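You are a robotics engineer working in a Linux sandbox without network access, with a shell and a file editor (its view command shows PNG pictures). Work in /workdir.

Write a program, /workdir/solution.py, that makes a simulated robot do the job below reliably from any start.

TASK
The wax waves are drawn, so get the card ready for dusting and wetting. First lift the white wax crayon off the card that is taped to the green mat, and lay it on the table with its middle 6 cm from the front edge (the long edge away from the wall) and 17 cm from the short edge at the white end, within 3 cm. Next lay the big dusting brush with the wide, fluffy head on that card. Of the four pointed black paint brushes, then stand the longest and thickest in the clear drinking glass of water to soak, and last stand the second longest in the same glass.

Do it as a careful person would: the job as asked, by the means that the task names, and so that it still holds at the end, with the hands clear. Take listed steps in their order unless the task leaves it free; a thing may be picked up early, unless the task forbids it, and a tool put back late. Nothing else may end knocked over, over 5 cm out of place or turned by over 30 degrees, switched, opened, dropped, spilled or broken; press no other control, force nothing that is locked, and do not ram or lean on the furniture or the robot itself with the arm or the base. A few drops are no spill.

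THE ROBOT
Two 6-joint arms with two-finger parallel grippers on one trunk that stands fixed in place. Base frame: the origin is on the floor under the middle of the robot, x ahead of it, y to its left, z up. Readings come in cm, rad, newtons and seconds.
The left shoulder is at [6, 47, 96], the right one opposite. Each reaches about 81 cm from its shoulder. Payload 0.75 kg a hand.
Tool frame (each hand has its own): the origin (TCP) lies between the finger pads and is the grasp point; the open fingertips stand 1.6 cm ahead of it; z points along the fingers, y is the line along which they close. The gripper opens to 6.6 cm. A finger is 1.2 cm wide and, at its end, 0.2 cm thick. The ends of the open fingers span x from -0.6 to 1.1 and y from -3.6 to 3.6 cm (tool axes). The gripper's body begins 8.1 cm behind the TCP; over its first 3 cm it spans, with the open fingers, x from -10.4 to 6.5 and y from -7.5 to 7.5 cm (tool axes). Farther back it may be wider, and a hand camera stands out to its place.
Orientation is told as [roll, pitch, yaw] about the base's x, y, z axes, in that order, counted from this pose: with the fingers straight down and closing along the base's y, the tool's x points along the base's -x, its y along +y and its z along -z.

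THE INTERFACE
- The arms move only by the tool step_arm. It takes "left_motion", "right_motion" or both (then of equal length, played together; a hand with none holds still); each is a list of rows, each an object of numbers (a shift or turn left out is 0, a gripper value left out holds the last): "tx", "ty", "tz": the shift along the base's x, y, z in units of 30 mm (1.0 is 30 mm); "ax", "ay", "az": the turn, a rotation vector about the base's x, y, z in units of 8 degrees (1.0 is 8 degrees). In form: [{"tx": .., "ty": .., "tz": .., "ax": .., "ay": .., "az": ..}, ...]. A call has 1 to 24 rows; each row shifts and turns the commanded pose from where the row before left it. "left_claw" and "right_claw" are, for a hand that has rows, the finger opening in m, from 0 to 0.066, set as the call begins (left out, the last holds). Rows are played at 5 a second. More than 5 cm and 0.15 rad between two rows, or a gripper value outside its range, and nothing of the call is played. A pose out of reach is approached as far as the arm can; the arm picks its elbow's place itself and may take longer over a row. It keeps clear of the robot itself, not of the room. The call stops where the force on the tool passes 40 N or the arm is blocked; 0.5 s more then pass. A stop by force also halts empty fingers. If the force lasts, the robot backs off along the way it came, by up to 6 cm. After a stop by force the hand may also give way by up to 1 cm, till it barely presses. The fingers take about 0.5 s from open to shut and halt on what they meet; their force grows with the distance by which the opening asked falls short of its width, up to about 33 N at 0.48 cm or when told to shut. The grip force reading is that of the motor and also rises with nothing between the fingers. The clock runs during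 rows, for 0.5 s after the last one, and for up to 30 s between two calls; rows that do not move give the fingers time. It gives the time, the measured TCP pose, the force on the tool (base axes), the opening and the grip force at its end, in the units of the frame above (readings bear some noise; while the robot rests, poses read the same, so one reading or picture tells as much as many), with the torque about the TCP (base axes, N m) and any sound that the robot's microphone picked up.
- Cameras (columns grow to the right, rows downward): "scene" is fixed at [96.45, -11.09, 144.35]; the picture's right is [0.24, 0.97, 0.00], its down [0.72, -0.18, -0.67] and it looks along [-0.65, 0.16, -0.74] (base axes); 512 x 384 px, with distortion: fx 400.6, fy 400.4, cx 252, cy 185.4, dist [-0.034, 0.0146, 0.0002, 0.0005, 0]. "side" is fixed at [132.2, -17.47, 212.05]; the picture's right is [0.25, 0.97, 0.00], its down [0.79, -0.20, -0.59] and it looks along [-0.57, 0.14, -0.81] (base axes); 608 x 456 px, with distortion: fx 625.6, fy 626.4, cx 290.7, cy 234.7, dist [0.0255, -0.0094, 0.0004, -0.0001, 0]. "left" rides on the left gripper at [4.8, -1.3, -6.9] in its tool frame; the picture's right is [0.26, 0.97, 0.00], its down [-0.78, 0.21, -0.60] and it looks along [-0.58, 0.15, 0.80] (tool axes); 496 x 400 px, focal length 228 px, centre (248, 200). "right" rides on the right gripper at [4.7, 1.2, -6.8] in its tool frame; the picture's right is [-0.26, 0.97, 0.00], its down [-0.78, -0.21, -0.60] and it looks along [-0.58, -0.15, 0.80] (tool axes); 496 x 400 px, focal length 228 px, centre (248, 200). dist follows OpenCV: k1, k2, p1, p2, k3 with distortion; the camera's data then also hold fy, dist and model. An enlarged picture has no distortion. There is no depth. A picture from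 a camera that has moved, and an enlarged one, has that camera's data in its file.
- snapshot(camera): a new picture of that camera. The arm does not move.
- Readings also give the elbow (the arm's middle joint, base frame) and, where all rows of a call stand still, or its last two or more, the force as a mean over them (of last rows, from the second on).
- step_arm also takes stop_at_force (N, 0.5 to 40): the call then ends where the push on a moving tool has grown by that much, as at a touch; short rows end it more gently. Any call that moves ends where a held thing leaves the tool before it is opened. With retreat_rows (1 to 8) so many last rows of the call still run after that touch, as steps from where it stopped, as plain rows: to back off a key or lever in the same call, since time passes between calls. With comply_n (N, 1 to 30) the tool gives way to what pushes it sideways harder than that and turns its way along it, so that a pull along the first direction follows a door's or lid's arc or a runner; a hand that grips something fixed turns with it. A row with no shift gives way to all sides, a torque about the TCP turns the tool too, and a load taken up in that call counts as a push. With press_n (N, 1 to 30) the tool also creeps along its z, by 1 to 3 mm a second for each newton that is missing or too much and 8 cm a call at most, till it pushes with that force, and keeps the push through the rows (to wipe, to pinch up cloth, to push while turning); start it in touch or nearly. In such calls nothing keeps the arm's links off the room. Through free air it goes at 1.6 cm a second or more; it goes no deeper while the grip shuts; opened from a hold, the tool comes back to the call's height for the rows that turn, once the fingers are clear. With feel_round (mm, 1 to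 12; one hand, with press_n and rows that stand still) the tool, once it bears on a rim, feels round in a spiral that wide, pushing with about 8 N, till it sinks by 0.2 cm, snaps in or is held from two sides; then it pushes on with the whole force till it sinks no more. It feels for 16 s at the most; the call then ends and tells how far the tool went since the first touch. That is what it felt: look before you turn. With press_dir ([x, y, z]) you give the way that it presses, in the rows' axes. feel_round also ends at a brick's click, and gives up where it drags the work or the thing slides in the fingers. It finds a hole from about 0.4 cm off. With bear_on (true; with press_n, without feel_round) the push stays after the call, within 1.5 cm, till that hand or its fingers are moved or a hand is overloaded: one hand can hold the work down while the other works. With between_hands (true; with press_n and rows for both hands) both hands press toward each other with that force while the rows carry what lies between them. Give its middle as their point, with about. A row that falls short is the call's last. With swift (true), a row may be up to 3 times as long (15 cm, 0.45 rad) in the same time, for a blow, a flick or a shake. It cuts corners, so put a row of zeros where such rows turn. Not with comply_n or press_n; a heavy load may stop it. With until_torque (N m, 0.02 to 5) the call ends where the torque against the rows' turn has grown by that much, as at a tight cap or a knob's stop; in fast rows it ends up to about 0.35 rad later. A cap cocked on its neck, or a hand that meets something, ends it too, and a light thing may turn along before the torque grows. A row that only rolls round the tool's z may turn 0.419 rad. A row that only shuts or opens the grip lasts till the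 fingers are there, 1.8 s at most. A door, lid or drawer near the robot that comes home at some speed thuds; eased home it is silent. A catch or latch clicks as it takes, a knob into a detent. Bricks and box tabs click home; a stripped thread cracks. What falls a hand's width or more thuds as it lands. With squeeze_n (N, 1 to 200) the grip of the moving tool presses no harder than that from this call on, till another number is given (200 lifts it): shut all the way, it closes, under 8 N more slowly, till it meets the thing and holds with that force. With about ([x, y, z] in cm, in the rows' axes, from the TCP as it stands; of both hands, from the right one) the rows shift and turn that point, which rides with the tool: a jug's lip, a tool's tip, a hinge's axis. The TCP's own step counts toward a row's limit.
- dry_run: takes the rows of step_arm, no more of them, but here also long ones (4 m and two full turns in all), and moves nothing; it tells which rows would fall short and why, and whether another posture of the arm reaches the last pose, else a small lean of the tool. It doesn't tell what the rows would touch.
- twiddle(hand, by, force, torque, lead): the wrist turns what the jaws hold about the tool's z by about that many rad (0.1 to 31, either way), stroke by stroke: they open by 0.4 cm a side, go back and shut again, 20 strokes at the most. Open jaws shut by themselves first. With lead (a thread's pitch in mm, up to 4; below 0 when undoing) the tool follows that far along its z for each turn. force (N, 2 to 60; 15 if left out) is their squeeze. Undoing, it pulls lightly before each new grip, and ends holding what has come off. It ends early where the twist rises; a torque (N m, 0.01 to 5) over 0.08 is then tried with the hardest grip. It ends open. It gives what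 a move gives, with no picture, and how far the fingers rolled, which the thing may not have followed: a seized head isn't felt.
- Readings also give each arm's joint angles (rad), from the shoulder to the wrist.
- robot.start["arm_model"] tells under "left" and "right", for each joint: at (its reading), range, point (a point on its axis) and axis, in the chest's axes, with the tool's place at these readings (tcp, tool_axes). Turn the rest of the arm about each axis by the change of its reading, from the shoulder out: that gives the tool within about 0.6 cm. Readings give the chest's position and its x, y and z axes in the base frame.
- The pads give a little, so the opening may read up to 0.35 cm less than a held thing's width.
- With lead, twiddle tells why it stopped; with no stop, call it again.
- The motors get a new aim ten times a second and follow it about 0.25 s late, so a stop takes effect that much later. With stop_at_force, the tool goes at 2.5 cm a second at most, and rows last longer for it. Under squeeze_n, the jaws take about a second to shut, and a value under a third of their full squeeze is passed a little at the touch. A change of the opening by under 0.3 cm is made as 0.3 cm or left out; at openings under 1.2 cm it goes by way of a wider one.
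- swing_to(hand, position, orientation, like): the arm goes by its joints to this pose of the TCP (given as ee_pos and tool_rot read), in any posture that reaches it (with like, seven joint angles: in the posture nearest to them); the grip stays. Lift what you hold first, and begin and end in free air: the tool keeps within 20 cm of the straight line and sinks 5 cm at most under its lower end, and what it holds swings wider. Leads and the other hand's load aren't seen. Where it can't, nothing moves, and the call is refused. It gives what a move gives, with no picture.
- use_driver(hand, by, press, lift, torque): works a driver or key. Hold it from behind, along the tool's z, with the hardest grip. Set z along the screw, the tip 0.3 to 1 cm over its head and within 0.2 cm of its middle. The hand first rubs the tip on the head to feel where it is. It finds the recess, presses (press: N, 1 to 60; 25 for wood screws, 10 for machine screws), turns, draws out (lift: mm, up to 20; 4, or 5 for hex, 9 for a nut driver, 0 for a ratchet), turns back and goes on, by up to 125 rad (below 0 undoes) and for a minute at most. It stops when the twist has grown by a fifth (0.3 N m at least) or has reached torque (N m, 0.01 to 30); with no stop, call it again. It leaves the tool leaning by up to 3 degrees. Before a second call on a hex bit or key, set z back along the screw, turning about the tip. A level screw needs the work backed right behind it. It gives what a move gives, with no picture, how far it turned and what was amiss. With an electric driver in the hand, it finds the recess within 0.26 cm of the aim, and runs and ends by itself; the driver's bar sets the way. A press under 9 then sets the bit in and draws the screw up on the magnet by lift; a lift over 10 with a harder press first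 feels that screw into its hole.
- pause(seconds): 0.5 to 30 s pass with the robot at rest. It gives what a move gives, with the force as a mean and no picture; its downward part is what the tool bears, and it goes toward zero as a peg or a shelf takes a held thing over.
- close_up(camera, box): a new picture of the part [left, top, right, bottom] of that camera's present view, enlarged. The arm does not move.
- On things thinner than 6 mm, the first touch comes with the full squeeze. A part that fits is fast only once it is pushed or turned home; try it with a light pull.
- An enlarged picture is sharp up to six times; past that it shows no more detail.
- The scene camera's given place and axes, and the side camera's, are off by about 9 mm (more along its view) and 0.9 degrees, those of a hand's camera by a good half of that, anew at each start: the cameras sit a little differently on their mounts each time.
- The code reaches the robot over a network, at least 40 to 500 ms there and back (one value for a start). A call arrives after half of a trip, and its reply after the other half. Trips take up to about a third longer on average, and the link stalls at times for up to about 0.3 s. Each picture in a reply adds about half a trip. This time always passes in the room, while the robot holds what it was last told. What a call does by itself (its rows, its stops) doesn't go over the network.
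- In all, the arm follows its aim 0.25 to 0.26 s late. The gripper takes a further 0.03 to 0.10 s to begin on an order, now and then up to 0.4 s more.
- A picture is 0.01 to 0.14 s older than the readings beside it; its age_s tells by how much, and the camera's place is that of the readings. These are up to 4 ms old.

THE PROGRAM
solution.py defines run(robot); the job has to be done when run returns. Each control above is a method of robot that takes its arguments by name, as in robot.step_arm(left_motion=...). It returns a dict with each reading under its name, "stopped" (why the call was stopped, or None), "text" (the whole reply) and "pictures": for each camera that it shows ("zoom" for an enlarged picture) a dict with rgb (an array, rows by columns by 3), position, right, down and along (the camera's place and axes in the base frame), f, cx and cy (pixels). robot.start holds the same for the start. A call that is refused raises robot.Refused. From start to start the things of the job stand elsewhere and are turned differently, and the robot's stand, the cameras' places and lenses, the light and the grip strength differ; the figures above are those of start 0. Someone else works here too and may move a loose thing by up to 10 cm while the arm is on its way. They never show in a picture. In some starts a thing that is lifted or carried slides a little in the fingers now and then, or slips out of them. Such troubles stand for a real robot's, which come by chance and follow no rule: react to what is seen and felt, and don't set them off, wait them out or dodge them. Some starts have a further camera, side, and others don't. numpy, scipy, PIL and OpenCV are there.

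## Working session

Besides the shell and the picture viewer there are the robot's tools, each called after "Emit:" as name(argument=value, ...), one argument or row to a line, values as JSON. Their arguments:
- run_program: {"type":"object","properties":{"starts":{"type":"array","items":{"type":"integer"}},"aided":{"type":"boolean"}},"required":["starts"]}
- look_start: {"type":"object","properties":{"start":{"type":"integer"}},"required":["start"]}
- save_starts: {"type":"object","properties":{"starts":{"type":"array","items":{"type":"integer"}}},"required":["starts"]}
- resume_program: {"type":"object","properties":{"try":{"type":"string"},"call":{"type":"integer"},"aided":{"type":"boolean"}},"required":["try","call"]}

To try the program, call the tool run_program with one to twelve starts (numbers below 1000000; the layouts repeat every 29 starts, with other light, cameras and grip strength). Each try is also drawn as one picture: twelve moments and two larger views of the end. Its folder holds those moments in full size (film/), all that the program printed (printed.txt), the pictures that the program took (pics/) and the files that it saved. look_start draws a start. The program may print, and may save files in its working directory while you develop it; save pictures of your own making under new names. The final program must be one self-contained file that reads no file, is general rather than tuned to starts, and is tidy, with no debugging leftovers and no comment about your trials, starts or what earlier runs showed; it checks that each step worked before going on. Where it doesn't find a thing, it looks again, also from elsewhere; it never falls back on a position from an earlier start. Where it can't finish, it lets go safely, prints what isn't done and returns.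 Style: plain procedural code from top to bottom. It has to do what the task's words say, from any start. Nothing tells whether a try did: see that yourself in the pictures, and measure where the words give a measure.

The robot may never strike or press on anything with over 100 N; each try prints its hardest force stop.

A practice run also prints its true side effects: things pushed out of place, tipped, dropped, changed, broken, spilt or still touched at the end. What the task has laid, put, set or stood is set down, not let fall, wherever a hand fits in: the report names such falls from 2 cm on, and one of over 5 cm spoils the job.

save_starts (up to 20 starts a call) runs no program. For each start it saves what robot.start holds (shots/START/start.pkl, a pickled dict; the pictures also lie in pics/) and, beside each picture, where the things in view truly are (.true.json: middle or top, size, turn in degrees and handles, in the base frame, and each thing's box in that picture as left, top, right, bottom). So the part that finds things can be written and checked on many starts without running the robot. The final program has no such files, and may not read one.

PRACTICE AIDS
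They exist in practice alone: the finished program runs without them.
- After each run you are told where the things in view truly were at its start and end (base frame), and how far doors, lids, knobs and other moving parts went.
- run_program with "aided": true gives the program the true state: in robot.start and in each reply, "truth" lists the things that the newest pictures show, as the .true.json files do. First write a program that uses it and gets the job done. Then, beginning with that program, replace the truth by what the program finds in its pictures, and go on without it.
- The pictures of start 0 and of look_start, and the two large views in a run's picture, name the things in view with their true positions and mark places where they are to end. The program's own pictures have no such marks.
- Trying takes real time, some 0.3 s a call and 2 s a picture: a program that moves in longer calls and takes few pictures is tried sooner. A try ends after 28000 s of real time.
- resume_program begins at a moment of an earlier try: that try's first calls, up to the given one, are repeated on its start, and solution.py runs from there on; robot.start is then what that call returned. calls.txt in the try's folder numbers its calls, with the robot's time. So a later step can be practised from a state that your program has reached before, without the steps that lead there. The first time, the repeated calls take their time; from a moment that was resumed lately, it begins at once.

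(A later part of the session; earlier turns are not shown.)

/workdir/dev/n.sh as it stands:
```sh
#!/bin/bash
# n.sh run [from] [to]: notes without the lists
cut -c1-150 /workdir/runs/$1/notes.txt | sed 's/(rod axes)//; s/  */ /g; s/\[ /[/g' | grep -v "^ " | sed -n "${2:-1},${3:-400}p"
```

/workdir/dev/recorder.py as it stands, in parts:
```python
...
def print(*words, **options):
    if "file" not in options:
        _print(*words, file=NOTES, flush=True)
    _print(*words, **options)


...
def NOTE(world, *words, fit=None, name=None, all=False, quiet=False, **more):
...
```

Emit:
run_program(
  starts=[27,28,5,29],
  aided=true,
)

```text
start 27: the program ran to its end; ended at 306 s after 184 calls; force stops 0; side effects: none; picture: runs/021_start27/film.png
truly, at the start (base frame, cm): white wax crayon middle [37.9, -17.8, 76.7], turned 79.0 degrees; front of the craft table top [35.5, -55.0, 76.0], turned -90.0 degrees; soft dusting brush middle [29.1, -7.2, 77.0], turned -7.0 degrees; watercolour card middle [38.8, -18.9, 76.2], turned -90.0 degrees; thick paint brush middle [48.7, 4.1, 76.6], turned 87.0 degrees; brush glass top [28.8, 16.4, 77.2], turned -175.0 degrees; medium paint brush middle [35.1, 2.2, 76.4], turned 23.0 degrees; small craft mat middle [39.0, -19.0, 76.1], turned -90.0 degrees; right-edge tape strip middle [38.9, -24.4, 76.3], turned -179.0 degrees; left-edge tape strip middle [39.0, -13.5, 76.3], turned 180.0 degrees; bottom-edge tape strip middle [31.8, -18.9, 76.2], turned -90.0 degrees; brush glass middle [28.8, 16.4, 80.6], turned -175.0 degrees; top-edge tape strip middle [45.7, -18.9, 76.2], turned -90.0 degrees; practice card middle [61.0, -16.0, 76.0], turned -86.0 degrees; flat greeting card middle [59.0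, -2.0, 76.0], turned -93.0 degrees; fine paint brush middle [62.2, -32.6, 76.3], turned 4.0 degrees
truly, at the end (base frame, cm): white wax crayon middle [28.6, 3.7, 76.4], turned 30.0 degrees; front of the craft table top [35.5, -55.0, 76.0], turned -90.0 degrees; soft dusting brush middle [41.0, -19.3, 77.2], turned -180.0 degrees; watercolour card middle [39.5, -19.1, 76.2], turned -90.0 degrees; thick paint brush middle [25.2, 16.8, 86.2], turned -2.0 degrees; brush glass top [28.8, 16.4, 77.2], turned -175.0 degrees; medium paint brush middle [31.8, 16.1, 85.2], turned -176.0 degrees; brush glass middle [28.8, 16.4, 80.6], turned -175.0 degrees; bottom-edge tape strip middle [32.5, -19.1, 76.2], turned -90.0 degrees; right-edge tape strip middle [39.6, -24.6, 76.3], turned -179.0 degrees; small craft mat middle [39.7, -19.2, 76.1], turned -90.0 degrees; left-edge tape strip middle [39.6, -13.7, 76.3], turned 180.0 degrees
Done: lay the white crayon near the table's front edge.
Done: lay the dusting brush on the card.
Done: stand the longest paint brush in the glass.
Done: stand the second longest paint brush in the glass.
cpu 29.1 pictures 76 MB 479

start 28: the program ran to its end; ended at 295 s after 181 calls; force stops 0; side effects: none; picture: runs/021_start28/film.png
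truly, at the start (base frame, cm): white wax crayon middle [60.6, -7.0, 76.7], turned 124.0 degrees; front of the craft table top [85.2, -35.0, 76.0], turned -45.0 degrees; soft dusting brush middle [53.2, -0.2, 77.0], turned -127.0 degrees; watercolour card middle [62.0, -7.2, 76.2], turned -45.0 degrees; thick paint brush middle [49.8, 20.2, 76.6], turned -45.0 degrees; brush glass top [39.5, 14.4, 77.2], turned 101.0 degrees; medium paint brush middle [47.3, 2.6, 76.4], turned 49.0 degrees; brush glass middle [39.5, 14.4, 80.6], turned 101.0 degrees; bottom-edge tape strip middle [57.1, -12.0, 76.2], turned -45.0 degrees; left-edge tape strip middle [58.3, -3.2, 76.3], turned -135.0 degrees; small craft mat middle [62.2, -7.1, 76.1], turned -45.0 degrees; right-edge tape strip middle [66.0, -10.9, 76.3], turned -134.0 degrees; top-edge tape strip middle [66.9, -2.3, 76.2], turned -45.0 degrees
truly, at the end (base frame, cm): white wax crayon middle [38.9, 1.6, 76.4], turned 80.0 degrees; soft dusting brush middle [61.9, -7.2, 77.2], turned -136.0 degrees; watercolour card middle [61.2, -7.4, 76.2], turned -45.0 degrees; thick paint brush middle [41.8, 17.3, 86.2], turned -128.0 degrees; brush glass top [39.5, 14.4, 77.2], turned 101.0 degrees; medium paint brush middle [40.6, 11.5, 85.3], turned 130.0 degrees; brush glass middle [39.5, 14.4, 80.6], turned 101.0 degrees; wiping cloth middle [41.8, 67.0, 88.3], its own corners [[27.5, 67.3, 88.3], [41.0, 52.9, 88.3], [55.5, 66.5, 88.4], [42.0, 80.9, 88.3]], 100% lying open
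Done: lay the white crayon near the table's front edge.
Done: lay the dusting brush on the card.
Done: stand the longest paint brush in the glass.
Done: stand the second longest paint brush in the glass.
cpu 27.7 pictures 76 MB 465

start 5: the program ran to its end; ended at 335 s after 186 calls; force stops 0; side effects: none; picture: runs/021_start5/film.png
truly, at the start (base frame, cm): white wax crayon middle [37.9, -17.8, 76.7], turned 79.0 degrees; front of the craft table top [35.5, -55.0, 76.0], turned -90.0 degrees; soft dusting brush middle [32.6, -5.7, 77.0], turned -9.0 degrees; watercolour card middle [38.8, -18.9, 76.2], turned -90.0 degrees; thick paint brush middle [48.0, 2.9, 76.6], turned -90.0 degrees; brush glass top [40.7, 11.3, 77.2], turned -88.0 degrees; medium paint brush middle [36.1, 1.0, 76.4], turned 0.0 degrees; small craft mat middle [39.0, -19.0, 76.1], turned -90.0 degrees; right-edge tape strip middle [38.9, -24.4, 76.3], turned -180.0 degrees; bottom-edge tape strip middle [31.8, -18.9, 76.2], turned -90.0 degrees; left-edge tape strip middle [39.0, -13.5, 76.3], turned 180.0 degrees; top-edge tape strip middle [45.7, -18.9, 76.2], turned -90.0 degrees; brush glass middle [40.7, 11.3, 80.6], turned -88.0 degrees; practice card middle [61.0, -16.0, 76.0], turned -86.0 degrees; fine paint brush middle [62.2, -32.7, 76.3], turned 4.0 degrees; flat greeting card middle [59.0, -2.0, 76.0], turned -93.0 degrees
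truly, at the end (base frame, cm): white wax crayon middle [28.8, 4.5, 76.4], turned 0.0 degrees; soft dusting brush middle [38.2, -19.3, 77.2], turned 1.0 degrees; watercolour card middle [39.5, -19.3, 76.2], turned -90.0 degrees; thick paint brush middle [43.9, 13.0, 86.2], turned -150.0 degrees; brush glass top [40.7, 11.3, 77.2], turned -88.0 degrees; medium paint brush middle [38.9, 8.8, 85.2], turned 70.0 degrees; right-edge tape strip middle [39.6, -24.8, 76.3], turned -179.0 degrees; bottom-edge tape strip middle [32.5, -19.3, 76.2], turned -90.0 degrees; small craft mat middle [39.7, -19.4, 76.1], turned -90.0 degrees; left-edge tape strip middle [39.6, -13.9, 76.3], turned -180.0 degrees; top-edge tape strip middle [46.4, -19.3, 76.2], turned -90.0 degrees; brush glass middle [40.7, 11.3, 80.6], turned -88.0 degrees
Done: lay the white crayon near the table's front edge.
Done: lay the dusting brush on the card.
Done: stand the longest paint brush in the glass.
Done: stand the second longest paint brush in the glass.
cpu 29.6 pictures 76 MB 506

start 29: the program ran to its end; ended at 274 s after 182 calls; force stops 0; side effects: none; picture: runs/021_start29/film.png
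truly, at the start (base frame, cm): white wax crayon middle [60.6, -7.0, 76.7], turned 124.0 degrees; front of the craft table top [85.2, -35.0, 76.0], turned -45.0 degrees; soft dusting brush middle [49.5, -1.4, 77.0], turned 45.0 degrees; watercolour card middle [62.0, -7.2, 76.2], turned -45.0 degrees; thick paint brush middle [53.1, 14.8, 76.6], turned -45.0 degrees; brush glass top [31.0, 10.0, 77.2], turned -166.0 degrees; medium paint brush middle [39.6, 4.1, 76.4], turned 48.0 degrees; brush glass middle [31.0, 10.0, 80.6], turned -166.0 degrees; bottom-edge tape strip middle [57.1, -12.0, 76.2], turned -45.0 degrees; left-edge tape strip middle [58.3, -3.2, 76.3], turned -135.0 degrees; flat greeting card middle [64.3, 19.1, 76.0], turned -48.0 degrees; small craft mat middle [62.2, -7.1, 76.1], turned -45.0 degrees; right-edge tape strip middle [66.0, -10.9, 76.3], turned -134.0 degrees; top-edge tape strip middle [66.9, -2.3, 76.2], turned -45.0 degrees
truly, at the end (base frame, cm): white wax crayon middle [40.2, 0.4, 76.4], turned 50.0 degrees; soft dusting brush middle [60.0, -9.1, 77.3], turned 44.0 degrees; watercolour card middle [61.5, -7.5, 76.2], turned -46.0 degrees; thick paint brush middle [27.4, 10.5, 86.2], turned -7.0 degrees; brush glass top [31.0, 10.0, 77.2], turned -166.0 degrees; medium paint brush middle [33.5, 8.1, 85.2], turned 157.0 degrees; wiping cloth middle [41.8, 67.0, 88.3], its own corners [[27.5, 67.3, 88.3], [41.0, 52.9, 88.3], [55.5, 66.5, 88.4], [42.0, 80.9, 88.3]], 100% lying open; brush glass middle [31.0, 10.0, 80.6], turned -166.0 degrees
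Done: lay the white crayon near the table's front edge.
Done: lay the dusting brush on the card.
Done: stand the longest paint brush in the glass.
Done: stand the second longest paint brush in the glass.
cpu 31.5 pictures 77 MB 458
```

```bash
cd /workdir; ls runs/021_start27; for r in 27 28 5 29; do echo == $r; dev/n.sh 021_start$r | grep -v "search scene\|round set\|Done\|assumed\|own \|release\|cpu"; done
```

```text
calls.txt
film
film.png
log.pkl
notes.txt
pics
printed.txt
solution.py
== 27
[6 v2 16s] calibrate left 25 48 1.29
[17 v6 46s] calibrate right 33 48 6.11
[20 v7 55s] calibrate right 36 48 4.0
[31 v15 66s] rival second longest third longest 0.88 0.76
[32 v16 66s] plan white crayon right 0.0 [-10. 0. 180.] 0.14
[46 v20 96s] shut right off [0.12 0.27 0.29] 0.76 0.8 20.2
[63 v27 121s] plan dusting brush right -0.5 [-10. 0. 180.] 0.07
[71 v31 131s] changed set() ['glass', 'dusting brush', 'longest paint brush', 'second longest paint brush', 'white crayon'] [0.02 1.32 0.29 0. 0.16 
[76 v31 139s] shut right off [0.1 -0.01 0.26] 1.78 1.9 19.7
[95 v38 171s] plan longest paint brush right -4.0 [20. -8. 180.] 2.9
[108 v42 190s] shut right off [0.23 0.26 0.44] 0.86 0.96 20.9
[139 v57 236s] plan second longest paint brush right -2.0 [20. 0. 0.] 0.6
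[148 v61 250s] search right white crayon none
[153 v61 259s] shut right off [0.16 0.17 0.29] 0.73 0.77 23.7
[168 v69 280s] leg right off [-0.08 -0.27 1.04] turn [0.91 -0.01 -0.16]
== 28
[17 v6 46s] calibrate right 35 48 1.87
[34 v16 78s] plan white crayon right 1.0 [-10. 26. 180.] 8.46
[47 v20 103s] shut right off [0.35 0.16 0.18] 0.74 0.8 21.2
[64 v27 128s] plan dusting brush right 0.8 [-36. 0. 180.] 4.28
[77 v31 148s] shut right off [0.18 0.12 0.17] 1.79 1.76 19.3
[94 v38 171s] plan longest paint brush left -2.5 [10. -8. 0.] 0.45
[107 v42 189s] shut left off [0.09 -0.08 0.25] 0.97 1.04 20.0
[137 v57 232s] plan second longest paint brush right -3.5 [28. 0. 0.] 1.95
[150 v61 250s] shut right off [0.14 0.23 0.2 ] 0.66 0.68 25.1
== 5
[33 v16 72s] plan white crayon right 0.0 [10. 0. 0.] 0.13
[47 v20 106s] shut right off [0.17 0.23 0.19] 0.76 0.8 19.2
[65 v27 135s] plan dusting brush right -0.5 [0. 0. 180.] 0.12
[80 v31 164s] shut right off [0.09 -0.01 0.18] 1.78 1.9 19.5
[97 v38 187s] plan longest paint brush left -1.0 [0. 8. 180.] 6.0
[110 v42 208s] shut left off [0.08 -0.1 0.21] 1.03 1.13 20.0
[141 v57 260s] plan second longest paint brush left -2.0 [10. 0. 180.] 0.57
[156 v61 288s] shut left off [0.1 -0.09 0.21] 0.73 0.77 20.2
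[173 v72 308s] calibrate left 116 156 1.17
== 29
[17 v6 44s] calibrate right 38 48 0.64
[33 v15 74s] rival second longest third longest 0.84 0.87
[34 v16 74s] plan white crayon right -1.0 [10. -30. 0.] 9.09
[47 v20 98s] shut right off [0.12 0.12 0.19] 0.75 0.8 24.3
[64 v27 123s] plan dusting brush right -2.0 [28. 0. 0.] 2.27
[77 v31 141s] shut right off [0.09 0.08 0.14] 1.73 1.84 18.6
[94 v38 162s] plan longest paint brush left -2.5 [20. 0. 0.] 0.51
[97 v40 167s] calibrate left 58 79 0.87
[107 v42 178s] shut left off [0.31 -0.25 0.34] 0.97 1.04 19.3
[137 v57 215s] plan second longest paint brush right -5.0 [20. 0. 0.] 2.31
[151 v62 232s] shut right off [0.03 0.15 0.13] 0.57 0.6 20.1
```

```bash
cd /workdir && cat > dev/build.sh <<'EOF'
#!/bin/bash
cd /workdir
if [ "$1" = final ]; then cat src/*.py | grep -v '^ *NOTE(' | python -c "import sys; sys.stdout.write(sys.stdin.read().rstrip()+'\n')" > solution.py; else cat src/*.py dev/recorder.py $1 > solution.py; fi
python -c "import ast;ast.parse(open('solution.py').read())" && wc -l solution.py
EOF
dev/build.sh final; grep -c NOTE solution.py; awk 'length>120' solution.py | wc -l; awk 'length>130' solution.py | wc -l; awk 'length>140 {print FNR": "length}' solution.py; python -m pyflakes solution.py; python - <<'EOF'
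import ast,re
src=open('/workdir/solution.py').read(); t=ast.parse(src)
names=[n.name for n in t.body if isinstance(n,(ast.FunctionDef,ast.ClassDef))]+[x.id for n in t.body if isinstance(n,ast.Assign) for tt in n.targets for x in ast.walk(tt) if isinstance(x,ast.Name)]
print([n for n in names if len(re.findall(r'\b%s\b'%n,src))<2])
for f in ast.walk(t):
    if isinstance(f,ast.FunctionDef):
        st={x.id for x in ast.walk(f) if isinstance(x,ast.Name) and isinstance(x.ctx,ast.Store)}|{a.arg for a in f.args.args}
        ld={x.id for x in ast.walk(f) if isinstance(x,ast.Name) and isinstance(x.ctx,ast.Load)}
        if st-ld-{'_'}: print(f.name,st-ld)
        sh=st&set(names)
        if sh: print('shadows',f.name,sh)
EOF
dev/build.sh
```

```text
1560 solution.py
0
52
20
172: 142
720: 142
824: 150
1155: 150
1187: 185
1378: 145
1504: 144
['run']
shadows take_view {'sample'}
crayon_evidence {'name'}
shadows raised_evidence {'look'}
1673 solution.py
python3.13: No module named pyflakes
```

```bash
cd /workdir && grep -n '' src/*.py | grep -v 'NOTE(' | awk -F: '{l=$0; sub(/^[^:]*:[^:]*:/,"",l); if (length(l)>120) print length(l)" "$0}'
```

```text
122 src/10_head.py:27:         THICK: "stand the longest paint brush in the glass", MEDIUM: "stand the second longest paint brush in the glass"}
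123 src/10_head.py:57:RESTING = {CRAYON: (0.42, 0), DUSTER: (1.0, 0.05), THICK: (0.55, 0), MEDIUM: (0.42, 0.01), THIN: (0.3, 0)}  # height, slope
137 src/10_head.py:69:FINGER_OUTLINE = np.array([[1.668, 1.833, -2.4], [0.855, 0.119, 1.6], [0.85, -0.036, 1.6], [-0.117, -0.045, 1.6], [-1.522, 0.333, -2.4]])
134 src/10_head.py:74:GRIP_PLACES = {CRAYON: [0, -1, 1], DUSTER: [-0.5, -2, 0.8, -3.5], THICK: [-2.5, -4, -1, -5.5, -7], MEDIUM: [-2, -3.5, -0.5, -5, -6.5]}
142 src/10_head.py:172:        trials = np.concatenate([trials, trials[random.integers(len(trials), size=count)] + scale * random.normal(size=(count, len(spread)))])
121 src/20_arm.py:45:    lift = np.arccos(reach[..., 2] / distance) - np.arctan2(arm.fore * np.sin(bend), arm.upper + arm.fore * np.cos(bend))
137 src/20_arm.py:98:             for balls in (finger_balls(width, 1), finger_balls(width, -1), RAIL_BALLS, BODY_BALLS[:3], BODY_BALLS[3:5], BODY_BALLS[5:])]
124 src/20_arm.py:100:        parts.append((start[..., None, :] + np.linspace(0, 0.8, 6)[:, None] * (end - start)[..., None, :], np.full(6, 4.0)))
130 src/20_arm.py:101:    return [np.concatenate([centres, np.broadcast_to(radii[:, None], centres.shape[:-1] + (1,))], -1) for centres, radii in parts]
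123 src/30_cam.py:50:                cv2.fillConvexPoly(hidden, cv2.convexHull(np.clip(to_pixels(view, points), -2e4, 2e4).astype(np.int32)), 1)
122 src/30_cam.py:75:        pixels = np.clip([sample["cx"], sample["cy"]] + sample["f"] * local[:, :2] / np.maximum(local[:, 2:], 1), 0, size)
140 src/30_cam.py:206:        trials = np.concatenate([trials, trials[random.integers(len(trials), size=4000)] + scale * random.normal(size=(4000, len(spread)))])
137 src/40_things.py:89:    """Each pixel against the table's white: how black, orange and jet black it is, its log brightness, coolness, darkness and warmth."""
142 src/40_things.py:102:                         cv2.GaussianBlur((green + blue - 2 * red) / (light + 0.1), (0, 0), 1.2), ramp(shade, 0.95, 0.3) * plain, warmth], -1)
127 src/40_things.py:123:    offsets = np.outer(np.maximum(radii / 2, radii - 0.28), [-1, 0, 1, 0, 0]) + np.outer(radii + 0.3 + slack, [0, 0, 0, -1, 1])
123 src/40_things.py:148:    """How well a view bears out a paint brush that is off the table, before any background: by its dark handle, its bright
127 src/40_things.py:149:    ferrule and its orange hair. The view may show it a little shifted and turned; the poses as it shows them are given too."""
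131 src/40_things.py:162:                       [np.minimum(dark, np.clip(rises / 0.25, -1, 1).mean(-1)), np.minimum(-dark, ramp(rises, 0, -0.3).mean(-1))],
132 src/40_things.py:185:    best = poses(climb(lambda changes: merit(view, name, poses(changes)) - 0.003 * dot(changes / spread, changes / spread), spread))
130 src/40_things.py:205:    """Poses on and about the table's white end that put a brush's middle on a black line, or the crayon's band on a dark spot."""
150 src/40_things.py:206:    cells = on_table(world, *grid(np.arange(-2, WHITE_END[0] + (10 if name == CRAYON else 2), 0.3), np.arange(-2, 56, 0.3), [RESTING[name][0] + 0.1]))
136 src/40_things.py:225:            shares += blocked_share(view.pose[:3, 3], balls[..., :3], np.c_[carry(pose, np.outer([3, 6, 9], UP)), [GLASS_RIM] * 3], 0.3)
139 src/40_things.py:241:    if not is_visible(view, rod_points(fit.pose, np.linspace(-0.55, 0.45, 20) * length(name))).all() or sample(view, hair, 1).mean() < 0.4:
125 src/40_things.py:263:        if fit.quality > DOUBTFUL_FIT and fit.shown > 0.9 and not is_ruled_out(world, view, others, name, fit.pose[None])[0]:
122 src/40_things.py:293:    """How well a view shows the glass's dark or gleaming rim and its bluish water at these places, and how much shows."""
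121 src/40_things.py:345:    fits = {name: fit_near(world, views, name) if name in set(world.things) - soaking(world) else None for name in names}
124 src/50_plan.py:75:    """Tool poses, in all rolls, that bring the target over or between the finger tips as seen from each of these places."""
122 src/50_plan.py:100:    poses = viewpoints(arm, grid([22, 30, 38], np.sign(arm.shoulder[1]) * np.array([35, 41]), [110, 118]), points.mean(0))
128 src/50_plan.py:101:    costs = viewing_costs(world, hand, poses, points) + 8 * blocked_share(scene_eye(world), points, arm_balls(arm, poses, OPEN))
124 src/50_plan.py:111:    """Bring one of these hands over the table, to see the points against its white in a posture unlike the earlier ones."""
125 src/50_plan.py:123:            costs += 4 * shortfall(np.linalg.norm((arm_angles(arm, poses) - angles) * [2, 2, 1.5, 1.5, 1.5, 0.7], axis=1), 3)
137 src/50_plan.py:148:    lowest = (carry(poses, tips[:, :3] * [1, 0, 1])[..., 2] - tips[:, 3]).min(1) - (radius_at(name, along) + 0.1) * np.abs(axes[:, 2, 1])
150 src/50_plan.py:176:    pitches, rolls = np.radians([0, 10, -10, 20, -20, 28, -28, 36, -36, 44, -44]), np.radians([0, 8, -8, 15, -15, 20, -20, 23, -23, 26, -26, 30, -30])
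185 src/50_plan.py:208:    costs = 0.5 * crayon_miss(world, poses) ** 2 + 9 * ramp(crayon_miss(world, poses), 2.1, 2.9) + 2 * gap_costs(gap, 2.5) + 4 * shortfall(table_inset(world, balls[..., :3]).min(-1), 2)
124 src/50_plan.py:218:    poses = lying(world, DUSTER, mat[:3, 3] - back[:, None] * ways + aside[:, None] * np.cross(UP, ways), yaw_of(mat) + yaw)
132 src/50_plan.py:231:        costs = costs + 4 * shortfall(np.linalg.norm(butts - rod_points(world.things[MEDIUM], GRIP_PLACES[MEDIUM][:1]), axis=1), 22)
123 src/50_plan.py:236:    """From where a rod is to end to where its way down begins: for a paint brush, with its tip over the glass's middle."""
125 src/50_plan.py:245:    rods, costs = brush_places(world, name) if in_glass else crayon_places(world) if name == CRAYON else duster_places(world)
128 src/50_plan.py:250:    costs += reach_costs(arm, poses) + 0.5 * reach_costs(arm, shifted(poses, shifts)) + 2 * ramp(poses[:, 2, 2], -0.6, 0.1) ** 2
130 src/50_plan.py:267:        costs += 1.5 * blocked_share(scene_eye(world), rod_points(way[0] @ hold, np.linspace(0, 9, 5)), arm_balls(arm, way[0], 1))
124 src/50_plan.py:274:    options = sorted(grip_options(world, "left", name) + grip_options(world, "right", name), key=lambda option: option.cost)
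121 src/60_look.py:5:    return on_table(world, *grid(np.linspace(-2, 48, 6), np.linspace(-2, 44, 6), [0]), *grid([0, 12], [0, 20, 40], [10]))
123 src/60_look.py:67:    points = np.concatenate([rod_points(world.things[name], np.arange(-10, 11, 4)) for name in soaking(world)] or [points])
121 src/60_look.py:80:    """Find all things with the hands parked, look from elsewhere for any that don't show, and tell which are missing."""
126 src/60_look.py:96:    """Look while a hand is at work. Tells whether all is where it was and the wanted things show, and gives the last view."""
145 src/60_look.py:113:        holds = hinge @ frame(turn_about(1, swings), np.zeros(3)) @ np.linalg.inv(hinge) @ shifted(load.hold, np.outer(slides, load.hold[:3, 0]))
121 src/60_look.py:117:        slides, swings = grid(slides[best] + np.arange(-0.75, 0.8, 0.25), swings[best] + np.arange(-0.06, 0.07, 0.015)).T
126 src/70_job.py:25:        world.things[name] = shifted(fit.pose, dot((world.things[name] - fit.pose)[:3, 3], fit.pose[:3, 0]) * fit.pose[:3, 0])
131 src/70_job.py:44:    if not 0.62 * width < opening(world, hand) < width + 0.25 or seen_from(pose, tool_pose(world, hand)[None, :3, 3])[0, 2] < -0.7:
134 src/70_job.py:117:            depth = table_height(world) + GLASS_HEIGHT + 3 - rod_balls(load.name, tool_pose(world, load.hand) @ load.hold)[:, 2].min()
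144 src/70_job.py:123:        balls = np.concatenate([arm_balls(world.arms[load.hand], poses, opening(world, load.hand)), rod_balls(load.name, poses @ load.hold)], 1)
125 src/70_job.py:154:    world = SimpleNamespace(robot=robot, reading=robot.start, arms={hand: describe_arm(robot.start, hand) for hand in HANDS},
```

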